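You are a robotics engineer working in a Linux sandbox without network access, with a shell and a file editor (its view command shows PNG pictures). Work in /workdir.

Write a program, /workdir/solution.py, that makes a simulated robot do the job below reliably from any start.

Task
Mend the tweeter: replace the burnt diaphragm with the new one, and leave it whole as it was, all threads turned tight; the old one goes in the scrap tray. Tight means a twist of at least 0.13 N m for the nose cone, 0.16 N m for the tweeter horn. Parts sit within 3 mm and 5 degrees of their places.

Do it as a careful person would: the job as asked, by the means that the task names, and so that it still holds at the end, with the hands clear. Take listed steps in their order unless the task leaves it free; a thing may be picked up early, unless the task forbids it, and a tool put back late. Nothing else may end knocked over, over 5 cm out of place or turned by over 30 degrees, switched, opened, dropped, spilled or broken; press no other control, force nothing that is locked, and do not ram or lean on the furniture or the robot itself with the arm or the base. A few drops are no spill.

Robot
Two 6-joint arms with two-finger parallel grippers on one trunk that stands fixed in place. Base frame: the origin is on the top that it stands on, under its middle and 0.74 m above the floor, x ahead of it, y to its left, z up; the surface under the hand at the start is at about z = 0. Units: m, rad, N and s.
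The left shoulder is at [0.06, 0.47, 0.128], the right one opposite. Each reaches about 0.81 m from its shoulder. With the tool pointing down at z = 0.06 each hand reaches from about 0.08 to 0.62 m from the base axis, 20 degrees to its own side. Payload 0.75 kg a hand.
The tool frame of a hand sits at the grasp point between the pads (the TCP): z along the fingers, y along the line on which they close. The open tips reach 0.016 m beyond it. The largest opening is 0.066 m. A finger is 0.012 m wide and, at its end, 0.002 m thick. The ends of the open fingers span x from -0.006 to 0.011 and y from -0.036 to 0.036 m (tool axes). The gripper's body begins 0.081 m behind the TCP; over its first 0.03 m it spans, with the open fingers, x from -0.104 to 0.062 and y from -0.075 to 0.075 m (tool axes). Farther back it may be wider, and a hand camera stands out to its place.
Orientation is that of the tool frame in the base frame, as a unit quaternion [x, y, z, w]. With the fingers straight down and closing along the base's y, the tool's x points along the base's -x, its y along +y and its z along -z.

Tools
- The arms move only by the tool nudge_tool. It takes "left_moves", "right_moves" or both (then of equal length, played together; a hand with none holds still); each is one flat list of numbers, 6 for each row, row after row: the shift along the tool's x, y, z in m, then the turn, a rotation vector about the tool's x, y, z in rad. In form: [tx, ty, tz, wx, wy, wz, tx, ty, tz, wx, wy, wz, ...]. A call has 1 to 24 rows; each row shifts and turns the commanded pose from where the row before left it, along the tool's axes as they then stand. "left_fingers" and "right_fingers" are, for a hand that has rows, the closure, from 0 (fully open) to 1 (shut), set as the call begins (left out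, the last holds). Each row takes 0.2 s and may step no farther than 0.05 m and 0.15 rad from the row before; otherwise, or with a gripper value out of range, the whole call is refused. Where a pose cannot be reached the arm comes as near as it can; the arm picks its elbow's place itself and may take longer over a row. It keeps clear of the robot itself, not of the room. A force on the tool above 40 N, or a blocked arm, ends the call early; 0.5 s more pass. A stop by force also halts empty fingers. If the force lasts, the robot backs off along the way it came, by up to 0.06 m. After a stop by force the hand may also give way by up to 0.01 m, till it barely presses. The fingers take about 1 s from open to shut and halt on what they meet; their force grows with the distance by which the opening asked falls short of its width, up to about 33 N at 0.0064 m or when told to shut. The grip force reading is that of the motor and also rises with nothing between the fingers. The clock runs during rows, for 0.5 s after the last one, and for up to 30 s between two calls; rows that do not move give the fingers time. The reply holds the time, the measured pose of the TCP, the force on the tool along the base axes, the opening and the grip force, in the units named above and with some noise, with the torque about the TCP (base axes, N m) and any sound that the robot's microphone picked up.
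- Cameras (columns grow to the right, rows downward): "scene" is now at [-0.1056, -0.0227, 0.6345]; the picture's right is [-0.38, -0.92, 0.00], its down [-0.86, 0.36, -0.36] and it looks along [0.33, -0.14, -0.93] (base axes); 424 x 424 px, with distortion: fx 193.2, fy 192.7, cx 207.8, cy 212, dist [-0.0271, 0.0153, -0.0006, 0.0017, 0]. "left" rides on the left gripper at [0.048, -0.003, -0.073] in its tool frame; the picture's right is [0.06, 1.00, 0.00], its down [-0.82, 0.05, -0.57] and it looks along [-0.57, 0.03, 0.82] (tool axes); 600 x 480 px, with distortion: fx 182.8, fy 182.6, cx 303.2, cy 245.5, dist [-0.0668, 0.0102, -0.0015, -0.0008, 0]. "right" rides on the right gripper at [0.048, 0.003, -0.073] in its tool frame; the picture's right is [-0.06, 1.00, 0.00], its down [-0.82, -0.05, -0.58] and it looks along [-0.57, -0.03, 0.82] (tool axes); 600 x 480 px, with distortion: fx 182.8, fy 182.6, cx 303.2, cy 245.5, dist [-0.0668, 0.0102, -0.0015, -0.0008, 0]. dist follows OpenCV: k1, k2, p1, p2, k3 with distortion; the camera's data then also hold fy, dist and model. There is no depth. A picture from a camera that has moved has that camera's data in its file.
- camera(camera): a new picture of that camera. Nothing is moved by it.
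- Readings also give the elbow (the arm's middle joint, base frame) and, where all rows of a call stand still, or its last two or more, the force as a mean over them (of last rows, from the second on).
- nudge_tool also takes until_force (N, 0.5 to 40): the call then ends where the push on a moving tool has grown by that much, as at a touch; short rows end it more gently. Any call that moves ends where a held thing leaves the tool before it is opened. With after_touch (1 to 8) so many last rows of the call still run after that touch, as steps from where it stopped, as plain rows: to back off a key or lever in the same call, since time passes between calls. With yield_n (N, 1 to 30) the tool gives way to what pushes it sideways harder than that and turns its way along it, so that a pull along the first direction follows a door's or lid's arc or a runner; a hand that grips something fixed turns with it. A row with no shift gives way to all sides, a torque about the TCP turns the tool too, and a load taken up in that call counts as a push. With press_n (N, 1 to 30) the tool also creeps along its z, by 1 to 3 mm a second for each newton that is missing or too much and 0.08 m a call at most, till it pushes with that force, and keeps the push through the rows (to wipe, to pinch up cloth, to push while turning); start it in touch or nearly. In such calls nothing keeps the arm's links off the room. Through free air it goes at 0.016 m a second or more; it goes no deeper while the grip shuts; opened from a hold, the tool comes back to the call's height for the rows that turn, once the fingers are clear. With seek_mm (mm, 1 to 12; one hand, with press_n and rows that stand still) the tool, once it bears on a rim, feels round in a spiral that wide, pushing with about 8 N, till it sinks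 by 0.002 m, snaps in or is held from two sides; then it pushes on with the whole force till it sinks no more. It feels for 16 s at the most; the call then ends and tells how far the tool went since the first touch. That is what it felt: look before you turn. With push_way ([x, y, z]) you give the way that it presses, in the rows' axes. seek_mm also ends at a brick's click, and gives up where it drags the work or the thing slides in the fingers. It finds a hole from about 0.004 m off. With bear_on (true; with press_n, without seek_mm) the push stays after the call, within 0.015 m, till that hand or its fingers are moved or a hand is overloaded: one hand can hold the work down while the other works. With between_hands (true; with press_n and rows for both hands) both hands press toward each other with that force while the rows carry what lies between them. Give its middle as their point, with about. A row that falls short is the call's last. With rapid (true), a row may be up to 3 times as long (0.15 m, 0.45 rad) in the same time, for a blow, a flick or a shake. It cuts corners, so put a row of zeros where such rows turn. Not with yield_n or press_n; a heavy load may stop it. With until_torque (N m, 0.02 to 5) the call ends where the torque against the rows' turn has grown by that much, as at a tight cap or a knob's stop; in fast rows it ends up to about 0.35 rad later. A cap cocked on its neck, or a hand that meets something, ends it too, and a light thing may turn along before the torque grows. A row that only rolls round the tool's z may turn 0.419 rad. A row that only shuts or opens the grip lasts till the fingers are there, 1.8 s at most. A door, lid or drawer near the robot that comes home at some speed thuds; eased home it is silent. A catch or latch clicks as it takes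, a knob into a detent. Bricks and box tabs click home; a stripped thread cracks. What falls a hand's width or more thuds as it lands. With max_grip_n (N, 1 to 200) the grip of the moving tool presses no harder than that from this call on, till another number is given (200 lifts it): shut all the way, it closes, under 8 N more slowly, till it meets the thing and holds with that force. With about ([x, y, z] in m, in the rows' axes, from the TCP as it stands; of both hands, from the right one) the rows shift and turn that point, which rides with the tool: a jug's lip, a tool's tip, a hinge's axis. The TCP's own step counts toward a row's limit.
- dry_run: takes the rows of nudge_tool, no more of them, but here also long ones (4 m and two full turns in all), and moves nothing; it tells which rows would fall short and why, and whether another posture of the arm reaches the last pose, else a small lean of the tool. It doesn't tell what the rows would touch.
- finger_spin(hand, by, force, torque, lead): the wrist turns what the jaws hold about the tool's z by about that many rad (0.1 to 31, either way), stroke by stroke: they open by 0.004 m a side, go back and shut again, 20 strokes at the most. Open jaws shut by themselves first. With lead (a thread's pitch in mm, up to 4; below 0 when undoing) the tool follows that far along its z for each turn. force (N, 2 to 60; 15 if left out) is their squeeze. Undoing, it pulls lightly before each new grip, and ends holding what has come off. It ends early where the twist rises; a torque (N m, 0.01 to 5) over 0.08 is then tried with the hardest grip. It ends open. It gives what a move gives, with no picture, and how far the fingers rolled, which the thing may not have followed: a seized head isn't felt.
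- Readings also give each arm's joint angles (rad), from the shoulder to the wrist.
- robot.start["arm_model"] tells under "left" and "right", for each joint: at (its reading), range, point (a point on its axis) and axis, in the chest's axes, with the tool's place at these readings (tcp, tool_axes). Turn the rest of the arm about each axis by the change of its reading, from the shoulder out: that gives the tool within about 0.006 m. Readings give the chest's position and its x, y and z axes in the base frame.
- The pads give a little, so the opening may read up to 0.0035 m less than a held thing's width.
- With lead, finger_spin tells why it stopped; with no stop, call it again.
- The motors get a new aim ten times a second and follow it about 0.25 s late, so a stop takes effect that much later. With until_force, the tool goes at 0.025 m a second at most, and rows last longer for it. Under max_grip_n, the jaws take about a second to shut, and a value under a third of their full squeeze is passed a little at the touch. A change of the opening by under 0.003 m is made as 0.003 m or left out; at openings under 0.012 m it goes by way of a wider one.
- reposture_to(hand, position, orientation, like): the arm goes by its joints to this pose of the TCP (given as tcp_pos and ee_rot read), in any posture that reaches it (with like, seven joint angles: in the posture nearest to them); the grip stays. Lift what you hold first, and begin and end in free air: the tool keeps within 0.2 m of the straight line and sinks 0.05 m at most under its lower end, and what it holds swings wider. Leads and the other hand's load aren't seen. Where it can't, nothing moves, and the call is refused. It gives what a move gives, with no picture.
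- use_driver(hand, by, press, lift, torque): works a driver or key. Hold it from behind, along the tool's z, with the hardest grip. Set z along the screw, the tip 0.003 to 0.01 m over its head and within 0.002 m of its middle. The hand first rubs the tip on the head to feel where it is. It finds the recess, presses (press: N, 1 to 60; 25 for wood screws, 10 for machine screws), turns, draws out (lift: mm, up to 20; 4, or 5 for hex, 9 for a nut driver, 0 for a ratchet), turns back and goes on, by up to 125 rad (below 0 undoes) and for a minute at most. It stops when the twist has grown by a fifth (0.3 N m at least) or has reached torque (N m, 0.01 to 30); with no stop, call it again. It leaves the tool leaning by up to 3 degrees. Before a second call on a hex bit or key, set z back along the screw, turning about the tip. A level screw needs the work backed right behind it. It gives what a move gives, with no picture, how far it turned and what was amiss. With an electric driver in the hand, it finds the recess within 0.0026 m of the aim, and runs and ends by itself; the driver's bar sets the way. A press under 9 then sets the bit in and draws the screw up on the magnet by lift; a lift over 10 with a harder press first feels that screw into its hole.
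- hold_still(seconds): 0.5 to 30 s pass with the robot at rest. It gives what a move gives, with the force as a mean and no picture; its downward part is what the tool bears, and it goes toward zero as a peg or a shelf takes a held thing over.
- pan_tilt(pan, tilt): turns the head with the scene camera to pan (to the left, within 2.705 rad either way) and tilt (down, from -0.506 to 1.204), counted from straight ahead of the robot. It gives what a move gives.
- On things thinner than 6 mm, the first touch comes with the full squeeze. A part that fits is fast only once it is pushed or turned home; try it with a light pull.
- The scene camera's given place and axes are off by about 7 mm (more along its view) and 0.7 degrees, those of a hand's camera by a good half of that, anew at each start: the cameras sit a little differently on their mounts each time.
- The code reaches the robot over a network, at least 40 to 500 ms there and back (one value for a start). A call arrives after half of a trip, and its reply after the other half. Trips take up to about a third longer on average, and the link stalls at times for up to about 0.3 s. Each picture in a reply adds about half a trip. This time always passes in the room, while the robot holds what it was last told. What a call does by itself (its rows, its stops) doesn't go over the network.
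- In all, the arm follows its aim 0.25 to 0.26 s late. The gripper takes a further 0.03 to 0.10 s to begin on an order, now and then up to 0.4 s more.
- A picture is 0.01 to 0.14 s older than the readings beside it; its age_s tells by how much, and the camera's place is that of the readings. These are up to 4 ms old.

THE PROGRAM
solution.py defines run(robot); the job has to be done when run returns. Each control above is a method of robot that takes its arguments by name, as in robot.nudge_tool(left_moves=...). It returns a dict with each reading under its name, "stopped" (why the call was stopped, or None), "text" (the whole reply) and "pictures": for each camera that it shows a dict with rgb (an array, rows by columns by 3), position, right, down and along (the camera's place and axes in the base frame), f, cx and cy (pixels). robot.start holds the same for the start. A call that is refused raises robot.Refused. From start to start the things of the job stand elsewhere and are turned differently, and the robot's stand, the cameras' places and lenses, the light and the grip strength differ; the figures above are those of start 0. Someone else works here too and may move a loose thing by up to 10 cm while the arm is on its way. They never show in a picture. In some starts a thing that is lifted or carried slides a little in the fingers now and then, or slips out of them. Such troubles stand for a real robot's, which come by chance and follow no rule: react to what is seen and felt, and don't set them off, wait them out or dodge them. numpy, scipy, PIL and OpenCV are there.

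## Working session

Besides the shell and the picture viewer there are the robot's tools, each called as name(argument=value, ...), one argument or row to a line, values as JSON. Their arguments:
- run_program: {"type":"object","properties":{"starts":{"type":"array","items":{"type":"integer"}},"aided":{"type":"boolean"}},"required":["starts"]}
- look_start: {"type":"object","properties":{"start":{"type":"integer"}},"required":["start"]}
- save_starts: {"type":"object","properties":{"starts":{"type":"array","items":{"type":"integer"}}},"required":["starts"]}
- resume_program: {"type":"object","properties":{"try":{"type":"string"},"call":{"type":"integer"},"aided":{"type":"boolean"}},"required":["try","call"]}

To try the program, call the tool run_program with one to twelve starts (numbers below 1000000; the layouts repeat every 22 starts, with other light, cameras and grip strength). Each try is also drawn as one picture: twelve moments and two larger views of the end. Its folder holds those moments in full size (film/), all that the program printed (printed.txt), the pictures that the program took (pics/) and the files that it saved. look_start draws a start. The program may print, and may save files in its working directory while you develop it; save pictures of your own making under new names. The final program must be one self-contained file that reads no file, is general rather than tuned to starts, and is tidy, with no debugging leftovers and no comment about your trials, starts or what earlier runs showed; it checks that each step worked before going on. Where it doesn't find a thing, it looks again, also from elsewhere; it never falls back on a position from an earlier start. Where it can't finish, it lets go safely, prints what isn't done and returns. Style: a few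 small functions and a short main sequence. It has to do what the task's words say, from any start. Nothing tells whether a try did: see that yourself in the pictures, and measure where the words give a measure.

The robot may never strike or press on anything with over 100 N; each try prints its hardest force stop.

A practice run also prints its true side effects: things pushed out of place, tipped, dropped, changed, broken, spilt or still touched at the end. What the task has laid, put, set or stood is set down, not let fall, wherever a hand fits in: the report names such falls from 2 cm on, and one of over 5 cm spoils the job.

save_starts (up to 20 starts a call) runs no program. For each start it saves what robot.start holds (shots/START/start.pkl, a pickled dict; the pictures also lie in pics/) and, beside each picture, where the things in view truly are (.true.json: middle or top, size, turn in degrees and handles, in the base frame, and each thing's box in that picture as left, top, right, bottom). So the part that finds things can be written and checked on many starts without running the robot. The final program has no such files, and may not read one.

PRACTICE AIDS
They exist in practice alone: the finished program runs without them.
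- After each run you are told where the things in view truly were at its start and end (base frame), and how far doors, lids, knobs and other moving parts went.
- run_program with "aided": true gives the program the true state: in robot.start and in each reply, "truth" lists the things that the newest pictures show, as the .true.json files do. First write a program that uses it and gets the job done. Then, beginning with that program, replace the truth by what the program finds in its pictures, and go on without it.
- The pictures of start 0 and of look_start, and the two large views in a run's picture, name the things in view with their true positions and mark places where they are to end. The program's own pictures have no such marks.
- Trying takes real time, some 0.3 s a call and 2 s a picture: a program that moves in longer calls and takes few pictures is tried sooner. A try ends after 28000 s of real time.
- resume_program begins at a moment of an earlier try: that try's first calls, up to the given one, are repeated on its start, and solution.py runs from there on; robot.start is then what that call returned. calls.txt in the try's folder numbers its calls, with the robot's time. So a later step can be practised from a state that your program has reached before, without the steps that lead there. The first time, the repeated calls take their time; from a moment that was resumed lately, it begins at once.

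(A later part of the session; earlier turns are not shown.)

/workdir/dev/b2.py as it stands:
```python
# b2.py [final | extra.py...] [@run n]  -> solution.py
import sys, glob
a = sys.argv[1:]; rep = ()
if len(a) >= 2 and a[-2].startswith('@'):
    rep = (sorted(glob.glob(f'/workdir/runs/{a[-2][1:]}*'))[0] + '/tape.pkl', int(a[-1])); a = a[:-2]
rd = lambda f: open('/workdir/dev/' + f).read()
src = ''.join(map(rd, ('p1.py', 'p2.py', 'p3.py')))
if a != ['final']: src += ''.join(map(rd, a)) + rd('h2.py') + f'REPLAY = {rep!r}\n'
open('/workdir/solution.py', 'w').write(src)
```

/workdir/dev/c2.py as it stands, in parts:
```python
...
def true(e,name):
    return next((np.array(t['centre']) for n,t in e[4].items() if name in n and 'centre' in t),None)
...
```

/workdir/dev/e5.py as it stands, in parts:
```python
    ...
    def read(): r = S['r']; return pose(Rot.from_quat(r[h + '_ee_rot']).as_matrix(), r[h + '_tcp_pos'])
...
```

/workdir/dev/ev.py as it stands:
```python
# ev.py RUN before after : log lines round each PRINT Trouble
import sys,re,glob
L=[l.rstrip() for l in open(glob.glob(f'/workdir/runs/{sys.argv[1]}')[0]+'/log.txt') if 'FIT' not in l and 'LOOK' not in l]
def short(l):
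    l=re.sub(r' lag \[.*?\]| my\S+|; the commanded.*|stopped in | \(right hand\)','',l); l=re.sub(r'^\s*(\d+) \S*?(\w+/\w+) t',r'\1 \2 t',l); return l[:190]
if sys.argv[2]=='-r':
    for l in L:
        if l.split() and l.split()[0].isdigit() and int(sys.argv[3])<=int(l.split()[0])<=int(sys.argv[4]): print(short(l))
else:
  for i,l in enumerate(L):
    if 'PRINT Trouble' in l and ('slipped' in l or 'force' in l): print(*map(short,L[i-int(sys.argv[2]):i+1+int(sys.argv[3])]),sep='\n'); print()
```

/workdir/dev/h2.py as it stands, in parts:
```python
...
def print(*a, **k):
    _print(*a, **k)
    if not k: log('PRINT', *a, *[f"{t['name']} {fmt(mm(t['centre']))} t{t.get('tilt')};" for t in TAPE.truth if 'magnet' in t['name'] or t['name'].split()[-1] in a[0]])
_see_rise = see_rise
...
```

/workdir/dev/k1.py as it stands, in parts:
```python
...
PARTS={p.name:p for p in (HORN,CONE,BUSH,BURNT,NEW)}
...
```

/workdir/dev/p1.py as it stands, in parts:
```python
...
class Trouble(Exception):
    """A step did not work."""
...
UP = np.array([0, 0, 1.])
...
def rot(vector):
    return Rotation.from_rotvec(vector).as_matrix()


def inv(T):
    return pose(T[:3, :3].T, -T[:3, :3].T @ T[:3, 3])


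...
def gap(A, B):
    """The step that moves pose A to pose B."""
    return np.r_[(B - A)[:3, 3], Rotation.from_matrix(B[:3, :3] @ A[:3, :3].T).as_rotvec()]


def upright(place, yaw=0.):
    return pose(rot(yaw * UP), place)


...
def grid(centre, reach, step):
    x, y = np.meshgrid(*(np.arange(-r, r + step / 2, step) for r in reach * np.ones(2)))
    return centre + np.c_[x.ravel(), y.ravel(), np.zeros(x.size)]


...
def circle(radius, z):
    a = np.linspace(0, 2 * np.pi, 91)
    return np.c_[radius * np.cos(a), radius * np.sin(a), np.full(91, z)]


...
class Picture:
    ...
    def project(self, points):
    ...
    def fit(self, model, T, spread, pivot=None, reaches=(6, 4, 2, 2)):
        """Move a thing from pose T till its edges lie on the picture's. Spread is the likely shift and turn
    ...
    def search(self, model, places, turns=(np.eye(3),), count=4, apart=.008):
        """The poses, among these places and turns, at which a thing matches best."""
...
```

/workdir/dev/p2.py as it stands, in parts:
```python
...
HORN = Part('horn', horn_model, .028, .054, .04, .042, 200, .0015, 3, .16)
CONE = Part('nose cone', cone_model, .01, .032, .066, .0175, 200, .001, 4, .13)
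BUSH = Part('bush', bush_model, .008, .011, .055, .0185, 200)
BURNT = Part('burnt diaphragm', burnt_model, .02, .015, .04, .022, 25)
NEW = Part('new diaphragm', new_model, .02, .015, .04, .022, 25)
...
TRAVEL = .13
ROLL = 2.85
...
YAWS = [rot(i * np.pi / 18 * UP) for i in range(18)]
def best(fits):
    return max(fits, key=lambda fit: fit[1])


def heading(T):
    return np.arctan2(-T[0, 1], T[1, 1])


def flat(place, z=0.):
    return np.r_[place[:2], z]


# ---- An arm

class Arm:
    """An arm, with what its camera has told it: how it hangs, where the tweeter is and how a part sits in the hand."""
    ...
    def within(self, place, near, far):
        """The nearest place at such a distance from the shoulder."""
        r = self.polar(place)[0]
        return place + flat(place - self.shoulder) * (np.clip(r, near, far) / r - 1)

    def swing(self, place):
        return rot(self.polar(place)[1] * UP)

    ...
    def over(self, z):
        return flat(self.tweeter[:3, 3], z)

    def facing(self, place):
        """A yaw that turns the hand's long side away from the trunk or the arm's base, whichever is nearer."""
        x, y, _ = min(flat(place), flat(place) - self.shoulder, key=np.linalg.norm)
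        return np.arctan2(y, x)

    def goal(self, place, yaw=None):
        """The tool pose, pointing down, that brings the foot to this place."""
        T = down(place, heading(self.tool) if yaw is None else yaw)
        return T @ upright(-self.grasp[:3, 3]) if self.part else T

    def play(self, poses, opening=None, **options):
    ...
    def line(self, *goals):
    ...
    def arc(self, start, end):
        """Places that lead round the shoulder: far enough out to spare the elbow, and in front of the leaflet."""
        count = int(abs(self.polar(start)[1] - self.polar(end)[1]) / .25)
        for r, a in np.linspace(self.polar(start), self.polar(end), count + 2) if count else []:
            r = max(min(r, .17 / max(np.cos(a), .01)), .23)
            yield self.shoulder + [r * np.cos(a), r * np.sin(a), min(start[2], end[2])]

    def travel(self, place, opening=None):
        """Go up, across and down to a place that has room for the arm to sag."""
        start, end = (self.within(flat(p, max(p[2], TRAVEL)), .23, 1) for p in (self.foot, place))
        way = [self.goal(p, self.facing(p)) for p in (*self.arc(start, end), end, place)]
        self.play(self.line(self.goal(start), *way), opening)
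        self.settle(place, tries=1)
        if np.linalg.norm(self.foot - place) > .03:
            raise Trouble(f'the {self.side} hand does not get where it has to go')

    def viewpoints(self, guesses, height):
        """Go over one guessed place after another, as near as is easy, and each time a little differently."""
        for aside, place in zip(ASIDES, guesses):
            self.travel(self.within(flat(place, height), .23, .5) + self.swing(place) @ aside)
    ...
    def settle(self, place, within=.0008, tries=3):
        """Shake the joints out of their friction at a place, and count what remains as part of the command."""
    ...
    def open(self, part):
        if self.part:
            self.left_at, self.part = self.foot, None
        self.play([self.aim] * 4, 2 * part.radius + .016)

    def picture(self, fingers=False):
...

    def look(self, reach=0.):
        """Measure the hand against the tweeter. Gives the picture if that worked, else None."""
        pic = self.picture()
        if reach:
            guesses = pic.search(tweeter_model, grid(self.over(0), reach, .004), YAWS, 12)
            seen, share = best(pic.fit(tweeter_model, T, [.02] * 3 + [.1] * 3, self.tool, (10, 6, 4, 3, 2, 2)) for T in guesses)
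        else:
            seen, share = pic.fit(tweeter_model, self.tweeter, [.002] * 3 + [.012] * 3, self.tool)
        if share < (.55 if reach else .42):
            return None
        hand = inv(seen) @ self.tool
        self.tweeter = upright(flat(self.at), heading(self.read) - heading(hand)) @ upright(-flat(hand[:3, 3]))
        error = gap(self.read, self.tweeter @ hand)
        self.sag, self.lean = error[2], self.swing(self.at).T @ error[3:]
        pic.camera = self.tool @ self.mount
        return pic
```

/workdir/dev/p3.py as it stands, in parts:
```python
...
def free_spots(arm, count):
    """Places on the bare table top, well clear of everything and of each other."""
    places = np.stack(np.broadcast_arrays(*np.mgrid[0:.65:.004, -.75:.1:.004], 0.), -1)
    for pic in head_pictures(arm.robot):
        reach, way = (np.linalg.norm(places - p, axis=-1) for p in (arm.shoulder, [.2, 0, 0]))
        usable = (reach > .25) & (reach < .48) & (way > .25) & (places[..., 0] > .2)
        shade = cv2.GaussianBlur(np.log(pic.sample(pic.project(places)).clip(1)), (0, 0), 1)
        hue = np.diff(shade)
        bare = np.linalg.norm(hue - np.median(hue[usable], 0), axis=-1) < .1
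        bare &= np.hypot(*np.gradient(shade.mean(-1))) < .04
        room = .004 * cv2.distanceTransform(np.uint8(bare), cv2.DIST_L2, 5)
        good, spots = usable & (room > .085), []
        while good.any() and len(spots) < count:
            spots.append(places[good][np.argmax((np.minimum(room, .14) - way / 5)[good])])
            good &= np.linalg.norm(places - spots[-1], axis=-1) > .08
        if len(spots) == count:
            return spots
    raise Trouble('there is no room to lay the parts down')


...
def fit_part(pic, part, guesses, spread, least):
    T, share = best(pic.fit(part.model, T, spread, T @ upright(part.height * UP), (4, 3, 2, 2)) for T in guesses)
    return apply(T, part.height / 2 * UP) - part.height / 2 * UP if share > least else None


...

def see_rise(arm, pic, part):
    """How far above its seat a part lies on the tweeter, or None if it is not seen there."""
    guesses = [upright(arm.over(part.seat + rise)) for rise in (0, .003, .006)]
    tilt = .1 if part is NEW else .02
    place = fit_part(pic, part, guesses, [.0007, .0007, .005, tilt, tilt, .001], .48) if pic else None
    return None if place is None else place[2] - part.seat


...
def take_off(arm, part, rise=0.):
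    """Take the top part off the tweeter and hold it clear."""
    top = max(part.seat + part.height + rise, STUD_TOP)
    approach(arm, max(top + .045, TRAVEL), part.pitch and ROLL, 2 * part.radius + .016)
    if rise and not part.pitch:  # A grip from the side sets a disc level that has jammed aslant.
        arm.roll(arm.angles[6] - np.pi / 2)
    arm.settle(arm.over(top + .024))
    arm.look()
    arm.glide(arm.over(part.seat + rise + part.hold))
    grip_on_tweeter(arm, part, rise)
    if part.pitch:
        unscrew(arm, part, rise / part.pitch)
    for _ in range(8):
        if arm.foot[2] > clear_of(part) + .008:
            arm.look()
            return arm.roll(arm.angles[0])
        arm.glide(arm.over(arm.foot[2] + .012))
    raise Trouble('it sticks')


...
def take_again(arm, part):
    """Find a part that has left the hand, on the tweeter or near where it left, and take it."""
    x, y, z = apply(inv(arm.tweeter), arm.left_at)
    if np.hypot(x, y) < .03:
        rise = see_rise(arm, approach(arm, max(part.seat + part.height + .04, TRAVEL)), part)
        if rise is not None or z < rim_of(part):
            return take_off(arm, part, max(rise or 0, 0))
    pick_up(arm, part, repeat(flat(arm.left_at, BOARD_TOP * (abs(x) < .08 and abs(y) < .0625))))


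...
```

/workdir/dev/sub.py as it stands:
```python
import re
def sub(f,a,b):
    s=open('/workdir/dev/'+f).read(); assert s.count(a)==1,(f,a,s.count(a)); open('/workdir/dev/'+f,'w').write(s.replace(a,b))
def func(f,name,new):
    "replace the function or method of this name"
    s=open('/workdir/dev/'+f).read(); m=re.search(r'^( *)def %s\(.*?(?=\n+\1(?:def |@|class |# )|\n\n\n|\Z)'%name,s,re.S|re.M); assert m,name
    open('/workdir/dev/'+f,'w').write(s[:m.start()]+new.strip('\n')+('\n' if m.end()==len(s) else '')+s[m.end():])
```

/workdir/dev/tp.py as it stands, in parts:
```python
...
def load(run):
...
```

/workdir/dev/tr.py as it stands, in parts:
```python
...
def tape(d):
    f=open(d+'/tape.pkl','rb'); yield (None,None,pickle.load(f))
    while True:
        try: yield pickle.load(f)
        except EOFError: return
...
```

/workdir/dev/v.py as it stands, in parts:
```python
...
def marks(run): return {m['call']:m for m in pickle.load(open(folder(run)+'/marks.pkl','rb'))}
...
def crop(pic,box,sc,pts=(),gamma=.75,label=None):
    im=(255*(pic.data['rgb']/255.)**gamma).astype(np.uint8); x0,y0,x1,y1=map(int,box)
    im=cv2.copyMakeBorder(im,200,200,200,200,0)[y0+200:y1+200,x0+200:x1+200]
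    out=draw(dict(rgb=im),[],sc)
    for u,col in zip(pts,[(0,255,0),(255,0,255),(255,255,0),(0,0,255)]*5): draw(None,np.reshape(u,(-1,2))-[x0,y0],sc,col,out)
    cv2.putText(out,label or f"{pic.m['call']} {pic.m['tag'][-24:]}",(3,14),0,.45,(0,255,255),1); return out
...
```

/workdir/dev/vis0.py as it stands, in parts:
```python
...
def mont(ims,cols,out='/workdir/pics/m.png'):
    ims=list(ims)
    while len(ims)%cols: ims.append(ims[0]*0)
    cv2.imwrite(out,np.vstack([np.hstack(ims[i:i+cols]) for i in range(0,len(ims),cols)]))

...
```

View /workdir/pics/m.png

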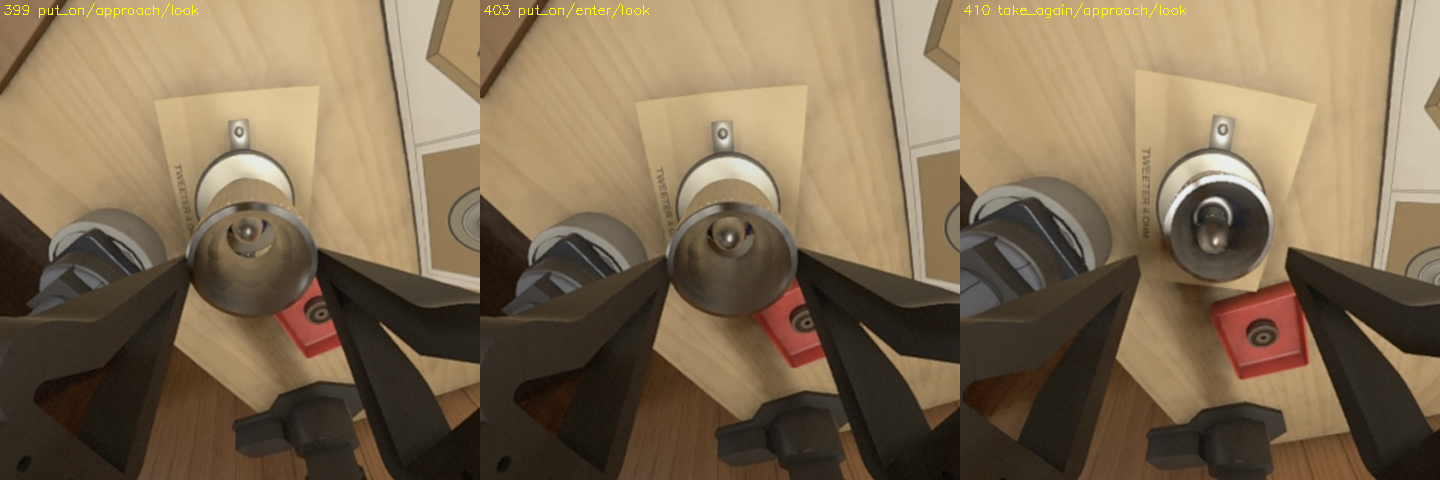

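```bash
cd /workdir/dev; cat > k4.py <<'EOF'
from k1 import *
import collections
R=collections.defaultdict(list)
for d in sorted(glob.glob('/workdir/runs/02[456]_*')):
    run=d.split('/')[-1]; M=marks(run); C=None
    for k,m in M.items():
        if not m['part'] or 'approach' not in m['tag']: continue
        part=PARTS[m['part']]; tw=[f for f in m['fits'] if f[0]=='tweeter' and f[2]>.6]
        tr={t['name']:t for t in m['truth']}; t=[v for n,v in tr.items() if part.name in n]
        if not t or not tw: continue
        C=C or tape(run); pic=picture(C,m); T0=m['tool']@m['grasp']
        rel=np.array(t[0]['centre'])-flat(tr['tweeter magnet']['centre'])-part.height/2*UP
        W=tw[0][1]; true=W[:3,3]+W[:3,:3]@rot(-heading(W)*UP)@rel-T0[:3,3]
        T,s=best(pic.fit(part.model,upright([0,0,-dz])@T0,[.002,.002,.006,.05,.05,.001],upright([0,0,-dz])@T0@upright(part.height*UP),(6,4,2,2)) for dz in np.arange(-.005,.028,.005))
        e=(T-T0)[:3,3]*1e3; tilt=np.degrees(np.arccos(min(1,(inv(T0)@T)[2,2])))
        R[part.name].append(np.r_[s,e,true*1e3,tilt,t[0]['tilt']])
        if abs(e[2])>3.5 or abs(true[2])>.0035 or s<.4: print(run,k,part.name,np.round(R[part.name][-1],1))
for n,r in R.items():
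    r=np.array(r); print(n,len(r),'share',np.round(np.percentile(r[:,0],[0,10,50]),2),'err sd',np.round((r[:,1:4]-r[:,4:7]).std(0),1),'mean',np.round((r[:,1:4]-r[:,4:7]).mean(0),1),'true sd',np.round(r[:,4:7].std(0),1),'tilt',np.round(np.percentile(r[:,7],[50,90,100]),1))
EOF
python3 k4.py | cut -c1-170
```

```text
024_start122 244 bush [ 0.6  4.3 -1.2 -7.8  1.  -0.6 -0.4  6.7  2. ]
024_start122 285 nose cone [  0.6   1.5  -0.5 -20.8  -0.3   0.9  -0.1   1.1   2. ]
024_start127 255 bush [ 0.6  3.7 -0.7 -6.2  1.3 -0.4 -0.1  4.2  1. ]
024_start127 285 nose cone [  0.7   0.5  -0.9 -24.   -0.7   0.3  -1.    1.7   2. ]
024_start142 267 bush [ 0.6  3.5  0.  -5.4  1.9  0.3 -1.3  3.8  2. ]
024_start142 315 bush [ 0.6  3.9 -0.2 -7.3  2.1  0.4 -2.2  5.4  2. ]
024_start142 354 nose cone [  0.6  -1.3  -3.2 -10.   -0.1  -0.   -1.9   3.6   3. ]
024_start26 256 bush [ 0.6  3.1 -0.3 -4.1  0.7  0.5 -0.2  3.3  2. ]
024_start26 288 nose cone [  0.5   0.3   1.5 -23.9  -0.9  -0.5  -0.9   2.7   2. ]
024_start27 260 bush [ 0.6  4.  -0.  -6.3  1.9  0.4 -1.2  5.3  2. ]
024_start28 258 bush [ 0.6  1.5  0.1 -4.2  0.9  0.4 -1.2  5.9  1. ]
024_start28 295 nose cone [  0.5  -2.5  -0.9 -15.1  -1.    0.5  -1.    1.8   2. ]
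024_start29 256 bush [ 0.5  2.5 -2.3 -4.8  0.9 -1.8 -0.4  4.2  2. ]
024_start31 248 bush [  0.3  -0.6   0.3 -24.2   0.2   0.5   0.5   5.    2. ]
024_start31 278 nose cone [  0.6   1.6  -1.6 -22.   -0.8   0.3  -1.2   2.2   2. ]
024_start33 251 bush [ 0.6  2.6 -0.7 -6.2  0.6  0.4 -0.3  6.7  2. ]
024_start33 279 nose cone [  0.6  -0.8  -1.9 -15.7  -0.7  -0.3  -0.7   1.8   1. ]
024_start76 256 bush [ 0.6  3.  -0.2 -4.3  1.6  0.7 -0.7  3.9  2. ]
024_start76 297 nose cone [  0.6   2.9   4.8 -18.1  -0.7  -0.8  -0.6   5.3   2. ]
024_start98 293 bush [ 0.6  2.8 -0.2 -6.   0.4  0.5 -0.5  5.6  2. ]
024_start98 324 nose cone [  0.5  -1.2   2.2 -18.8  -0.5  -0.3  -0.3   7.5   2. ]
024_start98 418 nose cone [  0.6   0.1   2.7 -19.9  -0.7   0.1  -0.3   5.9   0. ]
025_start44 251 bush [ 0.5  1.5 -1.7 -4.8  0.2 -0.2 -1.2  5.2  2. ]
025_start45 258 bush [ 0.6  2.2 -1.  -4.7  0.2  0.4 -0.5  4.4  2. ]
025_start46 256 bush [ 0.7  2.3 -1.  -6.2  0.8  0.4 -1.6  5.6  2. ]
025_start46 286 nose cone [  0.6   0.1  -1.3 -18.2  -0.2  -0.6   0.2   2.4   2. ]
025_start47 266 bush [ 0.5  2.2 -1.2 -3.9  0.9 -0.4 -0.3  5.3  2. ]
025_start47 299 nose cone [  0.6  -0.5  -0.4 -20.5  -0.1   0.3  -0.7   2.    3. ]
025_start51 266 bush [ 0.4  2.6 -3.  -8.2 -0.1  0.6 -0.8  2.   2. ]
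025_start51 297 nose cone [  0.5   0.5   1.2 -15.4  -1.7   0.2  -0.    2.8   2. ]
025_start52 260 bush [ 0.6  2.5 -0.5 -6.   0.3 -0.6 -1.2  4.8  1. ]
025_start52 354 horn [ 0.5  2.1  2.9  0.7 -1.  -1.3 -4.1  2.2  4. ]
025_start59 256 bush [ 0.6  1.5 -0.5 -5.6 -0.2  0.5 -2.3  4.   1. ]
025_start59 286 nose cone [  0.6  -0.5  -0.7 -19.3  -1.1   0.2  -3.2   2.5   2. ]
025_start59 345 horn [ 0.5  2.1  3.3 -5.  -1.8 -0.6 -9.4  5.7  4. ]
025_start62 260 bush [ 0.6  3.5 -0.5 -6.1  1.6 -0.3 -0.5  5.1  3. ]
025_start62 308 nose cone [  0.6   1.1   1.7 -22.4  -0.7  -1.1  -1.2   3.9   2. ]
025_start63 281 bush [ 0.6  2.4 -0.7 -5.3 -0.1 -0.  -0.4  4.6  1. ]
025_start63 312 nose cone [  0.6   2.1   1.1 -17.5  -1.6  -0.4  -0.9   4.8   1. ]
026_start58 268 bush [ 0.6  3.2 -0.7 -7.5  0.5 -0.1 -2.2  5.2  3. ]
026_start58 301 nose cone [  0.7   0.6   0.1 -20.2  -1.2  -0.9  -0.7   1.2   2. ]
026_start60 310 nose cone [ 0.6 -2.5 -2.9 -9.9 -1.  -0.5 -0.6  4.8  1. ]
026_start60 375 horn [ 0.5  1.6  2.1  4.  -1.1  0.5  0.   1.4  2. ]
026_start64 292 bush [ 0.6  3.  -0.8 -5.7  0.4 -0.7 -0.4  3.3  2. ]
026_start64 334 nose cone [  0.6   1.4   3.4 -15.7   0.1  -0.8   0.5   4.9   1. ]
026_start65 273 bush [ 0.5  2.6 -0.9 -5.3  0.8 -0.5 -0.5  6.   2. ]
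026_start65 307 nose cone [  0.6  -0.    0.3 -14.1   0.2  -0.3  -0.8   1.1   2. ]
026_start65 371 horn [ 0.6  1.1  2.7  3.8 -0.7  0.2  0.   1.6  1. ]
026_start66 262 bush [ 0.7  2.1 -2.  -6.2  1.2 -0.8 -1.1  5.7  3. ]
026_start66 294 nose cone [ 0.5 -2.1 -3.  -8.  -0.3 -1.  -0.7  4.7  2. ]
026_start67 274 bush [ 0.5  1.4 -0.9 -5.  -0.2  0.6 -0.   5.5  2. ]
026_start67 309 nose cone [  0.6  -2.   -1.1 -25.1  -0.6  -1.1  -0.9   4.8   2. ]
026_start70 290 bush [ 0.5  3.  -0.2 -4.6 -0.2  0.3  1.8  6.1  3. ]
026_start70 399 horn [  0.4   2.9   0.4 -23.9   0.3   2.9 -21.7   4.4   2. ]
026_start71 280 bush [ 0.7  3.7  0.  -6.2  1.6 -0.5 -2.1  2.7  2. ]
026_start71 374 nose cone [ 0.5 -1.8 -3.4 -9.5 -1.3  0.4 -0.3  5.2  3. ]
026_start72 278 bush [ 0.6  2.1 -0.5 -4.6 -0.1 -0.5  0.2  6.8  3. ]
026_start72 322 nose cone [  0.7   0.9  -0.8 -14.1  -0.2  -0.4   0.    3.1   2. ]
026_start77 267 bush [ 0.6  2.2 -0.9 -6.   1.1 -0.3 -0.9  5.8  2. ]
026_start83 271 bush [  0.3  -3.8  -1.8 -26.8   0.7   0.8  19.3   3.1   3. ]
026_start83 316 nose cone [ 0.6 -1.9 -2.8 -8.  -1.4 -0.3 -1.1  3.8  2. ]
new diaphragm 33 share [0.46 0.67 0.76] err sd [0.6 0.6 0.5] mean [-0.2  0.3  0. ] true sd [0.7 0.5 1. ] tilt [1.4 2.5 3.6]
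bush 35 share [0.3  0.47 0.57] err sd [1.3 0.8 7.7] mean [ 1.6 -0.7 -6.4] true sd [0.6 0.6 3.4] tilt [5.1 6.1 6.8]
nose cone 34 share [0.52 0.53 0.6 ] err sd [1.3 2.  8.1] mean [  0.5  -0.  -12.2] true sd [0.5 0.5 0.6] tilt [2.3 5.1 7.5]
horn 32 share [0.43 0.48 0.53] err sd [1.  1.9 2.2] mean [ 1.2 -0.3  0.6] true sd [0.4 0.7 4. ] tilt [1.6 2.8 5.7]
```

```bash
cd /workdir; python3 dev/ev.py '026_start75' 3 1 | cut -c1-250; cd dev; python3 - <<'EOF'
from v import *
import re
for d in sorted(glob.glob('/workdir/runs/02[456]_*')):
    M=marks(d.split('/')[-1]); P=[m['tool'][:3,3] for m in M.values() if 'close_in' in m['tag'] and m['side']=='right' and m['tool'][2,3]<.085]
    print(d[-10:],np.round(np.array(P)[-3:,:2],2).tolist(),end=' ; ')
EOF
```

```text
255 pick_up/open t535 r tcp [2.1 1.6 106.7] tilt [-0.6 0.3] q6 1.89 F [-0.8 -0.7 -2] Tz 0.04 w 32.3 0 TRUE new  [0 0 40.5] y252 t0
256 viewpoints/travel t541 r tcp [127.8 -359.2 128.8] tilt [-0.5 1] q6 -0.026 F [4.5 -0.2 1.1] Tz 0.04 w 32.3 0.1 TRUE new  [0 0 40.5] y252 t0
257 viewpoints/travel t543 r tcp [112.8 -508.9 121.6] tilt [-0.8 1.7] q6 -0.031 F [4.4 -3.6 -0.3] Tz -0.06 w 32.3 0.2 TRUE new  [0 0 40.5] y252 t0 STOP row 9: the force on the tool passed it
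257 PRINT Trouble with the bush: row 9: the force on the tool passed its limit at 40 N (the readings are from after the stop)
258 let_go/open t544 r tcp [112.5 -508.8 121.6] tilt [-0.9 1.7] q6 -0.031 F [3.8 -2.7 0.5] Tz -0.07 w 32.3 0.1 TRUE new  [0 0 40.5] y252 t0  NOTE stops so far: 1, the hardest at 40 N
Traceback (most recent call last):
  File "<stdin>", line 5, in <module>
IndexError: too many indices for array: array is 1-dimensional, but 2 were indexed
```

look_start(
  start=75,
)

```text
t: 0.0
left_tcp_pos: [0.3945, 0.4693, 0.2025]
left_ee_rot: [0.003, 1.0, 0.001, -0.01]
left_contact_force: [0.9, 0.2, 0.4]
left_wrist_torque: [-0.03, -0.02, 0.01]
left_gripper_width: 0.0659
left_gripper_force: 0.0
left_joint angles: [0.003, -0.065, 0.0, 1.733, -0.002, 1.492, -0.005]
left_elbow: [0.0999, 0.4699, 0.431]
right_tcp_pos: [0.3226, -0.4152, 0.3339]
right_ee_rot: [-0.001, 1.0, -0.003, -0.009]
right_contact_force: [0.3, 0.2, 0.4]
right_wrist_torque: [-0.02, -0.04, 0.02]
right_gripper_width: 0.0659
right_gripper_force: 0.1
right_joint angles: [0.206, -0.232, 0.0, 1.464, -0.002, 1.929, 0.202]
right_elbow: [0.0488, -0.4721, 0.4342]
chest position: [-0.0001, -0.0001, 0.1279]
chest axes: [[1.0, 0.0004, 0.0], [-0.0004, 1.0, 0.0], [0.0, 0.0, 1.0]]
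head pan, tilt: [-0.344, 1.201]
pictures: runs/027_start75/pics/000_scene.png, runs/027_start75/pics/000_right.png, runs/027_start75/pics/000_left.png
```

View /workdir/runs/027_start75/pics/000_scene.png

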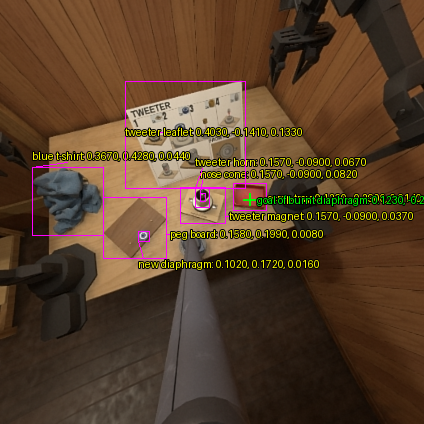

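```bash
cd /workdir/dev; python3 - <<'EOF'
from v import *
for d in sorted(glob.glob('/workdir/runs/02[456]_*')):
    M=marks(d.split('/')[-1]); P=[m['tool'][:3,3] for m in M.values() if 'close_in' in m['tag'] and m['side']=='right' and m['tool'][2,3]<.085]
    if P: print(d[-10:],np.round(np.array(P)[-3:,:2],2).tolist())
EOF
```

```text
26_start58 [[0.54, -0.53], [0.53, -0.47], [0.36, -0.42]]
26_start60 [[0.43, -0.49], [0.48, -0.43], [0.32, -0.39]]
26_start64 [[0.14, 0.05], [0.31, -0.41], [0.27, -0.31]]
26_start65 [[0.35, -0.48], [0.39, -0.52], [0.39, -0.4]]
26_start66 [[0.28, -0.64], [0.29, -0.56], [0.32, -0.47]]
26_start67 [[0.2, 0.01], [0.32, -0.47], [0.37, -0.4]]
26_start70 [[0.22, 0.02], [0.31, -0.46], [0.31, -0.35]]
26_start71 [[0.51, -0.36], [0.52, -0.36], [0.49, -0.26]]
26_start72 [[0.49, -0.35], [0.43, -0.37], [0.35, -0.35]]
26_start75 [[0.19, -0.04], [0.28, -0.59], [0.32, -0.51]]
26_start77 [[0.17, 0.02], [0.3, -0.39], [0.33, -0.32]]
26_start83 [[0.31, -0.45], [0.33, -0.37], [0.33, -0.38]]
```

```bash
cd /workdir/dev; mkdir -p old026; cp p1.py p2.py p3.py old026/; python3 - <<'EOF'
from sub import *
func('p2.py','look','''
    def look(self, reach=0.):
        """Measure the hand against the tweeter, which may be so far from where it was. Gives the picture, or None."""
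        pic = self.picture()
        seen, share = pic.fit(tweeter_model, self.tweeter, [.002] * 3 + [.012] * 3, self.tool)
        turns = YAWS if reach else [rot(a * UP) @ self.tweeter[:3, :3] for a in np.linspace(-.45, .45, 7)]
        guesses = pic.search(tweeter_model, grid(self.over(0), reach or .016, .004), turns, 12)
        anew = best(pic.fit(tweeter_model, T, [.02] * 3 + [.1] * 3, self.tool, (10, 6, 4, 3, 2, 2)) for T in guesses)
        if anew[1] > max(.55, share + .05):
            seen = anew[0]
        elif share < (.55 if reach else .42):
            return None
        hand = inv(seen) @ self.tool
        self.tweeter = upright(flat(self.at), heading(self.read) - heading(hand)) @ upright(-flat(hand[:3, 3]))
        error = gap(self.read, self.tweeter @ hand)
        self.sag, self.lean = error[2], self.swing(self.at).T @ error[3:]
        pic.camera = self.tool @ self.mount
        return pic
''')
func('p2.py','travel','''
    def travel(self, place, opening=None):
        """Go up, across and down to a place that has room for the arm to sag. The wrist unwinds on the way."""
        start, end = (self.within(flat(p, max(p[2], TRAVEL)), .23, 1) for p in (self.foot, place))
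        places = [*self.arc(start, end), end, place]
        yaw = self.joints['axis'][0][2] * (self.angles[0] - self.angles[6])
        halfway = self.goal((start + places[0]) / 2, (yaw + self.facing(places[0])) / 2)
        self.play(self.line(self.goal(start), halfway, *(self.goal(p, self.facing(p)) for p in places)), opening)
        self.settle(place, tries=1)
        if np.linalg.norm(self.foot - place) > .03:
            raise Trouble(f'the {self.side} hand does not get where it has to go')
''')
sub('p2.py',"self.play([self.aim] * 4, 2 * part.radius + .016)","self.play([self.aim] * 4, opening_for(part))")
sub('p2.py','''def flat(place, z=0.):
    return np.r_[place[:2], z]
''','''def flat(place, z=0.):
    return np.r_[place[:2], z]


def opening_for(part):
    return max(2 * part.radius + .016, .044)
''')
sub('p3.py',"part.pitch and ROLL, 2 * part.radius + .016)","part.pitch and ROLL, opening_for(part))")
sub('p3.py',"""        good, spots = usable & (room > .085), []
        while good.any() and len(spots) < count:
            spots.append(places[good][np.argmax((np.minimum(room, .14) - way / 5)[good])])""","""        merit = np.minimum(room, .14) - way / 5 + np.minimum(places[..., 1] + .5, 0)
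        good, spots = usable & (room > .085), []
        while good.any() and len(spots) < count:
            spots.append(places[good][np.argmax(merit[good])])""")
EOF
cat > k5.py <<'EOF'
from v import *
class R:
    def __init__(s,C): s.P=[c[2]['pictures']['scene'] for c in C[:22] if c[0]=='camera' and 'scene' in c[2]['pictures']]; s.i=0
    def pan_tilt(s,**k): pass
    def camera(s,**k):
        p=s.P[min(s.i,len(s.P)-1)]; s.i+=1; return {'pictures':{'scene':dict(p,rgb=cv2.imdecode(p['rgb'],1))}}
class A: shoulder=np.array([.06,-.47,0])
seen=set(); ims=[]
for d in sorted(glob.glob('/workdir/runs/02[3456]_*'),key=lambda d:int(d.split('start')[1])%22):
    n=int(d.split('start')[1])
    if n%22 in seen: continue
    seen.add(n%22); f=open(d+'/tape.pkl','rb'); pickle.load(f); C=[pickle.load(f) for _ in range(22)]
    a=A(); a.robot=R(C); S=free_spots(a,3); print(n%22,n,np.round(np.array(S)[:,:2],2).tolist())
    a.robot.i=0; pic=Picture(a.robot.camera()['pictures']['scene'])
    ims.append(crop(pic,(180,60,424,280),1.1,[pic.project(s+circle(.03,0)) for s in S],label=str(n%22)))
mont(ims,6)
EOF
python3 k5.py
```

```text
0 44 [[0.31, -0.5], [0.39, -0.5], [0.47, -0.51]]
1 67 [[0.37, -0.4], [0.45, -0.41], [0.32, -0.47]]
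2 46 [[0.31, -0.33], [0.39, -0.34], [0.31, -0.41]]
3 47 [[0.42, -0.45], [0.5, -0.47], [0.37, -0.52]]
4 26 [[0.33, -0.37], [0.41, -0.39], [0.32, -0.45]]
5 71 [[0.43, -0.34], [0.4, -0.42], [0.51, -0.36]]
6 28 [[0.35, -0.34], [0.43, -0.36], [0.31, -0.41]]
7 29 [[0.31, -0.5], [0.39, -0.5], [0.47, -0.52]]
8 52 [[0.37, -0.33], [0.33, -0.4], [0.45, -0.34]]
9 119 [[0.31, -0.5], [0.39, -0.5], [0.47, -0.51]]
10 98 [[0.31, -0.45], [0.39, -0.47], [0.47, -0.49]]
11 77 [[0.33, -0.31], [0.41, -0.33], [0.3, -0.39]]
12 122 [[0.4, -0.37], [0.34, -0.44], [0.48, -0.39]]
13 57 [[0.35, -0.45], [0.43, -0.47], [0.31, -0.52]]
14 58 [[0.36, -0.42], [0.44, -0.44], [0.52, -0.47]]
15 59 [[0.41, -0.31], [0.36, -0.37], [0.49, -0.31]]
16 60 [[0.32, -0.39], [0.4, -0.41], [0.48, -0.43]]
17 127 [[0.34, -0.38], [0.42, -0.4], [0.32, -0.46]]
18 62 [[0.34, -0.24], [0.42, -0.25], [0.33, -0.32]]
19 63 [[0.37, -0.28], [0.45, -0.29], [0.34, -0.36]]
20 64 [[0.31, -0.33], [0.39, -0.35], [0.31, -0.41]]
21 65 [[0.39, -0.4], [0.47, -0.42], [0.36, -0.48]]
```

View /workdir/pics/m.png

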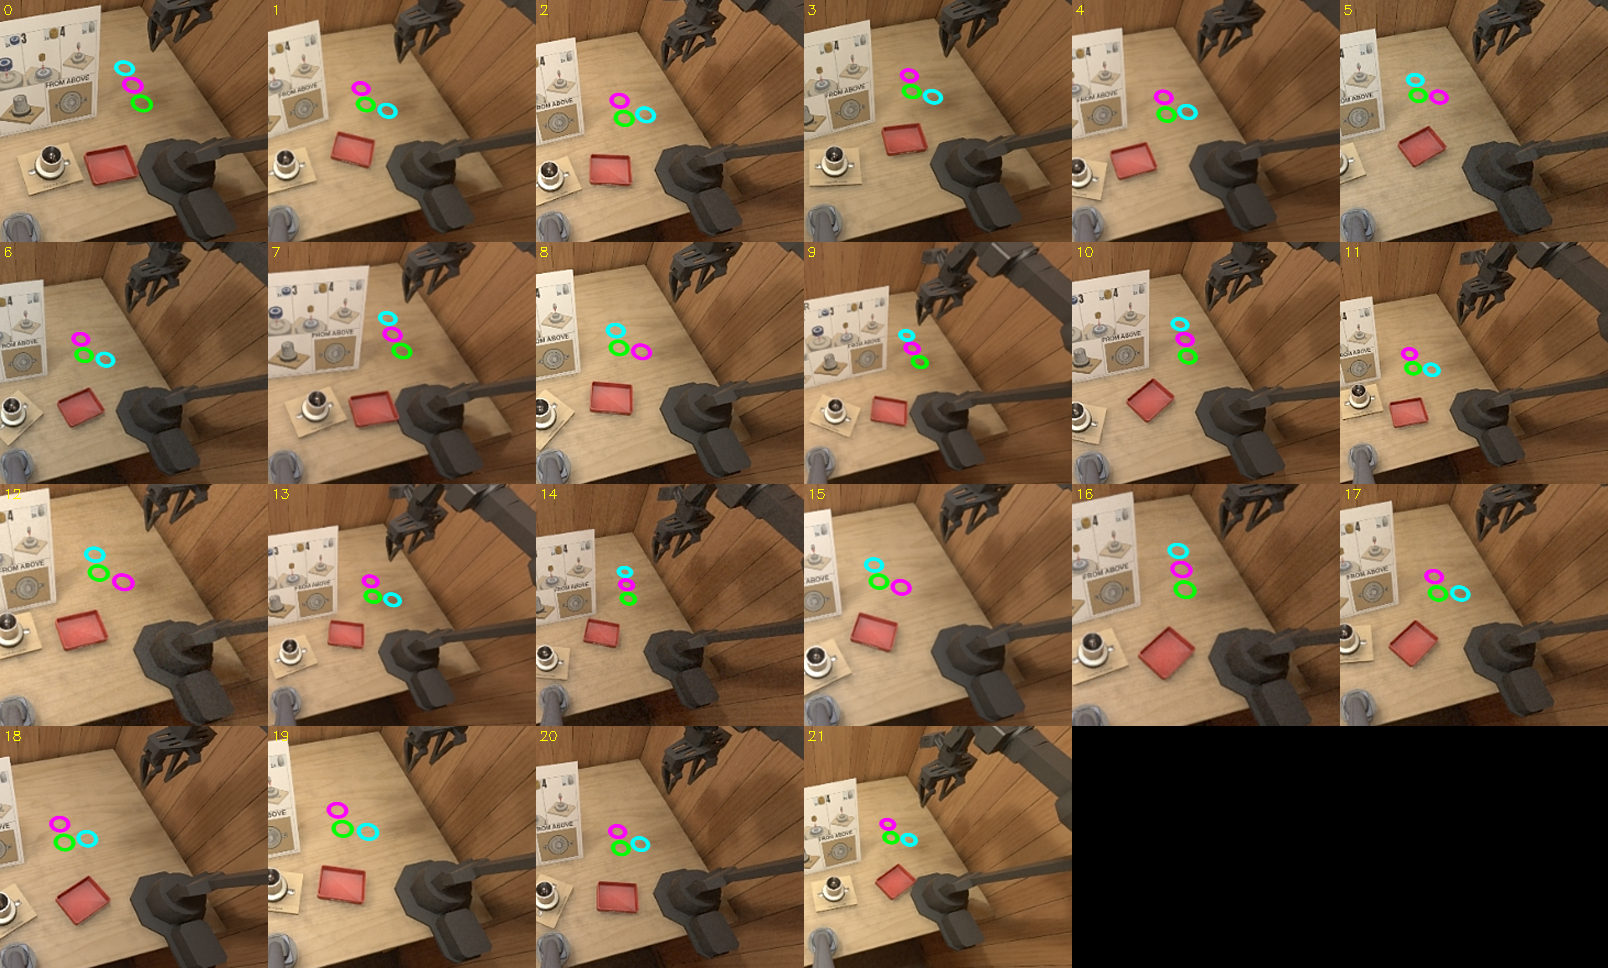

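```bash
cd /workdir/dev; python3 - <<'EOF'
from sub import *
func('p3.py','see_rise','''
def see_rise(arm, pic, part, play=.0007):
    """How far above its seat a part lies on the tweeter, with so much sideways play, or None if it is not seen there."""
    guesses = [upright(arm.over(part.seat + rise)) for rise in (0, .003, .006)]
    tilt = .1 if part is NEW else 30 * play
    place = fit_part(pic, part, guesses, [play, play, .005, tilt, tilt, .001], .48) if pic else None
    return None if place is None else place[2] - part.seat
''')
sub('p3.py',"max(part.seat + part.height + .04, TRAVEL)), part)","max(part.seat + part.height + .04, TRAVEL)), part, .003)")
sub('h2.py',"""def see_rise(arm, pic, part):
    r = _see_rise(arm, pic, part);""","""def see_rise(arm, pic, part, *a):
    r = _see_rise(arm, pic, part, *a);""")
sub('h2.py',"""for t in TAPE.truth if 'magnet' in t['name'] or t['name'].split()[-1] in a[0]])""","""for t in TAPE.truth if 'centre' in t and ('magnet' in t['name'] or t['name'].split()[-1] in a[0])])""")
EOF
cat > k6.py <<'EOF'
from k1 import *
class A: pass
for d in sorted(glob.glob('/workdir/runs/02[3456]_*')):
    run=d.split('/')[-1]; M=marks(run); C=None
    for k,m in M.items():
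        if 'take_again/approach' not in m['tag']: continue
        C=C or tape(run); pic=picture(C,m); tw=[f for f in m['fits'] if f[0]=='tweeter'][0]
        if tw[2]<.42: continue
        a=A(); a.over=lambda z:flat(tw[1][:3,3],z); pic.camera=upright(flat(tw[1][:3,3]),heading(tw[1]))@inv(tw[1])@pic.camera
        tr={t['name']:t for t in m['truth']}; mg=tr['tweeter magnet']['centre']
        for p in HORN,CONE,BUSH:
            t=[v for n,v in tr.items() if p.name in n][0]; rel=np.round((np.array(t['centre'])-flat(mg)-(p.height/2+p.seat)*UP)*1e3)
            print(run,k,p.name,rel,t['tilt'],[None if r is None else round(r*1e3,1) for r in (see_rise(a,pic,p,s) for s in (.0007,.003))])
EOF
python3 k6.py
```

```text
023_start120 59 horn [0. 0. 5.] 0 [np.float64(4.4), np.float64(4.4)]
023_start120 59 nose cone [0. 0. 0.] 0 [np.float64(-2.5), np.float64(-4.6)]
023_start120 59 bush [ 0.  0. -1.] 0 [None, None]
024_start29 332 horn [ 159. -360.  -40.] 0 [None, None]
024_start29 332 nose cone [0. 0. 0.] 0 [np.float64(-1.7), np.float64(1.5)]
024_start29 332 bush [-1.  0. -1.] 0 [None, None]
024_start98 371 horn [ 148. -440.  -40.] 0 [None, None]
024_start98 371 nose cone [0. 0. 0.] 0 [np.float64(-0.5), np.float64(1.5)]
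024_start98 371 bush [ 0.  1. -1.] 0 [None, None]
026_start64 102 horn [ 148. -309.  -40.] 0 [None, None]
026_start64 102 nose cone [0. 0. 3.] 0 [np.float64(2.2), np.float64(1.4)]
026_start64 102 bush [1. 0. 1.] 0 [None, None]
026_start70 410 horn [3. 4. 6.] 4 [None, None]
026_start70 410 nose cone [0. 0. 0.] 0 [np.float64(-2.2), np.float64(-1.9)]
026_start70 410 bush [ 0.  1. -1.] 0 [None, None]
026_start70 428 horn [3. 4. 6.] 4 [None, None]
026_start70 428 nose cone [0. 0. 0.] 0 [np.float64(-0.8), np.float64(0.2)]
026_start70 428 bush [ 0.  1. -1.] 0 [None, None]
```

```bash
cd /workdir/dev; cat > k6.py <<'EOF'
from k1 import *
import collections
R=collections.defaultdict(list)
for d in sorted(glob.glob('/workdir/runs/02[3456]_*')):
    run=d.split('/')[-1]; M=marks(run); C=None
    for k,m in M.items():
        if m['part'] or not ('approach' in m['tag'] or m['tag']=='move/put_on/look'): continue
        tw=[f for f in m['fits'] if f[0]=='tweeter'][0]
        if tw[2]<.6: continue
        C=C or tape(run); pic=picture(C,m)
        pic.camera=upright(flat(tw[1][:3,3]),heading(tw[1]))@inv(tw[1])@pic.camera
        tr={t['name']:t for t in m['truth']}; mg=tr['tweeter magnet']['centre']
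        on={}
        for p in HORN,CONE,BUSH,NEW,BURNT:
            t=[v for n,v in tr.items() if p.name in n and 'centre' in v]
            if t: rel=np.round((np.array(t[0]['centre'])-flat(mg)-(p.height/2+p.seat)*UP)*1e3); on[p.name]=np.linalg.norm(rel)<12
        order=[HORN,CONE,BUSH,BURNT if on.get(BURNT.name) else NEW]
        top=next((i for i,p in enumerate(order) if on.get(p.name)),4)
        for i,present in (top,1),(top-1,0):
            if not 0<=i<4: continue
            p=order[i]; play=.003; tilt=.1
            T,s=best(pic.fit(p.model,T,[play,play,.005,tilt,tilt,.001],T@upright(p.height*UP),(4,3,2,2)) for T in [upright(flat(tw[1][:3,3],p.seat+r)) for r in (0,.003,.006)])
            R[p.name,present].append(s)
            if run=='026_start70' and k>400: print(k,p.name,present,s)
for k,v in sorted(R.items()): print(k,len(v),np.round(np.percentile(v,[0,5,50,95,100]),2))
EOF
python3 k6.py
```

```text
410 horn 1 0.3550612790695873
('burnt diaphragm', 1) 57 [0.69 0.71 0.77 0.84 0.87]
('bush', 0) 91 [0.09 0.11 0.22 0.32 0.48]
('bush', 1) 78 [0.41 0.54 0.68 0.8  0.83]
('horn', 0) 90 [0.25 0.29 0.35 0.43 0.44]
('horn', 1) 80 [0.36 0.61 0.7  0.77 0.8 ]
('new diaphragm', 1) 34 [0.67 0.72 0.83 0.86 0.87]
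('nose cone', 0) 78 [0.32 0.34 0.41 0.5  0.53]
('nose cone', 1) 90 [0.61 0.68 0.79 0.86 0.96]
```

```bash
cd /workdir/dev; python3 - <<'EOF'
from sub import *
func('p3.py','see_rise','''
def see_rise(arm, pic, part, reach=0.):
    """How far above its seat a part lies on the tweeter, within reach of the middle, or None if it is not seen there."""
    guesses = (pic.search(part.model, grid(arm.over(part.seat + rise), reach, .002), count=1)[0] for rise in (0, .003, .006))
    play, tilt = .0007 + reach / 4, .1 if reach or part is NEW else .02
    place = fit_part(pic, part, guesses, [play, play, .005, tilt, tilt, .001], .55) if pic else None
    return None if place is None else place[2] - part.seat
''')
sub('p3.py',"max(part.seat + part.height + .04, TRAVEL)), part, .003)","max(part.seat + part.height + .04, TRAVEL)), part, .008)")
EOF
cat > k6.py <<'EOF'
from k1 import *
import collections
R=collections.defaultdict(list)
class A: pass
for d in sorted(glob.glob('/workdir/runs/02[3456]_*')):
    run=d.split('/')[-1]; M=marks(run); C=None
    for k,m in M.items():
        if m['part'] or not ('approach' in m['tag'] or m['tag']=='move/put_on/look'): continue
        tw=[f for f in m['fits'] if f[0]=='tweeter'][0]
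        if tw[2]<.6: continue
        C=C or tape(run); pic=picture(C,m)
        pic.camera=upright(flat(tw[1][:3,3]),heading(tw[1]))@inv(tw[1])@pic.camera
        tr={t['name']:t for t in m['truth']}; mg=tr['tweeter magnet']['centre']
        on={}; a=A(); a.over=lambda z:flat(tw[1][:3,3],z)
        for p in HORN,CONE,BUSH,NEW,BURNT:
            t=[v for n,v in tr.items() if p.name in n and 'centre' in v]
            if t: rel=np.round((np.array(t[0]['centre'])-flat(mg)-(p.height/2+p.seat)*UP)*1e3); on[p.name]=np.linalg.norm(rel)<12
        order=[HORN,CONE,BUSH,BURNT if on.get(BURNT.name) else NEW]
        top=next((i for i,p in enumerate(order) if on.get(p.name)),4)
        for i,present in (top,1),(top-1,0):
            if not 0<=i<4: continue
            p=order[i]; r=see_rise(a,pic,p,.008); R[p.name,present].append(np.nan if r is None else r*1e3)
            if run=='026_start70' and k>400: print(k,p.name,present,r)
for k,v in sorted(R.items()): print(k,len(v),'none',np.isnan(v).sum(),np.round(np.nanpercentile(v,[0,5,50,95,100]),1))
EOF
python3 k6.py 2>/dev/null
```

```text
410 horn 1 0.006051493442195029
('burnt diaphragm', 1) 57 none 0 [2.5 3.6 4.7 7.7 8.9]
('bush', 0) 91 none 90 [-1.9 -1.9 -1.9 -1.9 -1.9]
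('bush', 1) 78 none 11 [-7.6 -6.2  8.9 11.5 12.8]
('horn', 0) 90 none 90 [nan nan nan nan nan]
('horn', 1) 80 none 0 [-1.  -0.3  0.6  1.6  6.1]
('new diaphragm', 1) 34 none 0 [0.1 0.4 0.9 1.7 1.7]
('nose cone', 0) 78 none 18 [-10.   -3.5   0.1   4.    9. ]
('nose cone', 1) 90 none 0 [-8.7 -2.7  2.2  8.9 16.2]
```

```bash
cd /workdir/dev; python3 - <<'EOF'
from sub import *
func('p3.py','see_rise','''
def see_rise(arm, pic, part):
    """How far above its seat a part lies on the tweeter, or None if it is not seen there."""
    play, tilt = .002 if part is HORN else 0, .1 if part in (HORN, NEW) else .02
    guesses = (pic.search(part.model, grid(arm.over(part.seat + rise), 4 * play, .002))[0] for rise in (0, .003, .006))
    place = fit_part(pic, part, guesses, [play + .0007, play + .0007, .005, tilt, tilt, .001], .53) if pic else None
    return None if place is None else place[2] - part.seat
''')
sub('p3.py',"max(part.seat + part.height + .04, TRAVEL)), part, .008)","max(part.seat + part.height + .04, TRAVEL)), part)")
EOF
sed -i 's/see_rise(a,pic,p,.008)/see_rise(a,pic,p)/' k6.py; python3 k6.py 2>/dev/null; cd ..; python3 dev/b2.py; python3 -c "import ast;ast.parse(open('solution.py').read())"
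```

```text
410 horn 1 0.006051493442195029
('burnt diaphragm', 1) 57 none 1 [-0.5  0.3  2.3  4.4  5. ]
('bush', 0) 91 none 91 [nan nan nan nan nan]
('bush', 1) 78 none 55 [-6.8 -5.  -0.   3.5  4.3]
('horn', 0) 90 none 90 [nan nan nan nan nan]
('horn', 1) 80 none 0 [-1.  -0.3  0.6  1.6  6.1]
('new diaphragm', 1) 34 none 0 [-0.   0.2  0.7  1.3  1.5]
('nose cone', 0) 78 none 78 [nan nan nan nan nan]
('nose cone', 1) 90 none 0 [-4.  -1.8  0.9  2.9  5.4]
```

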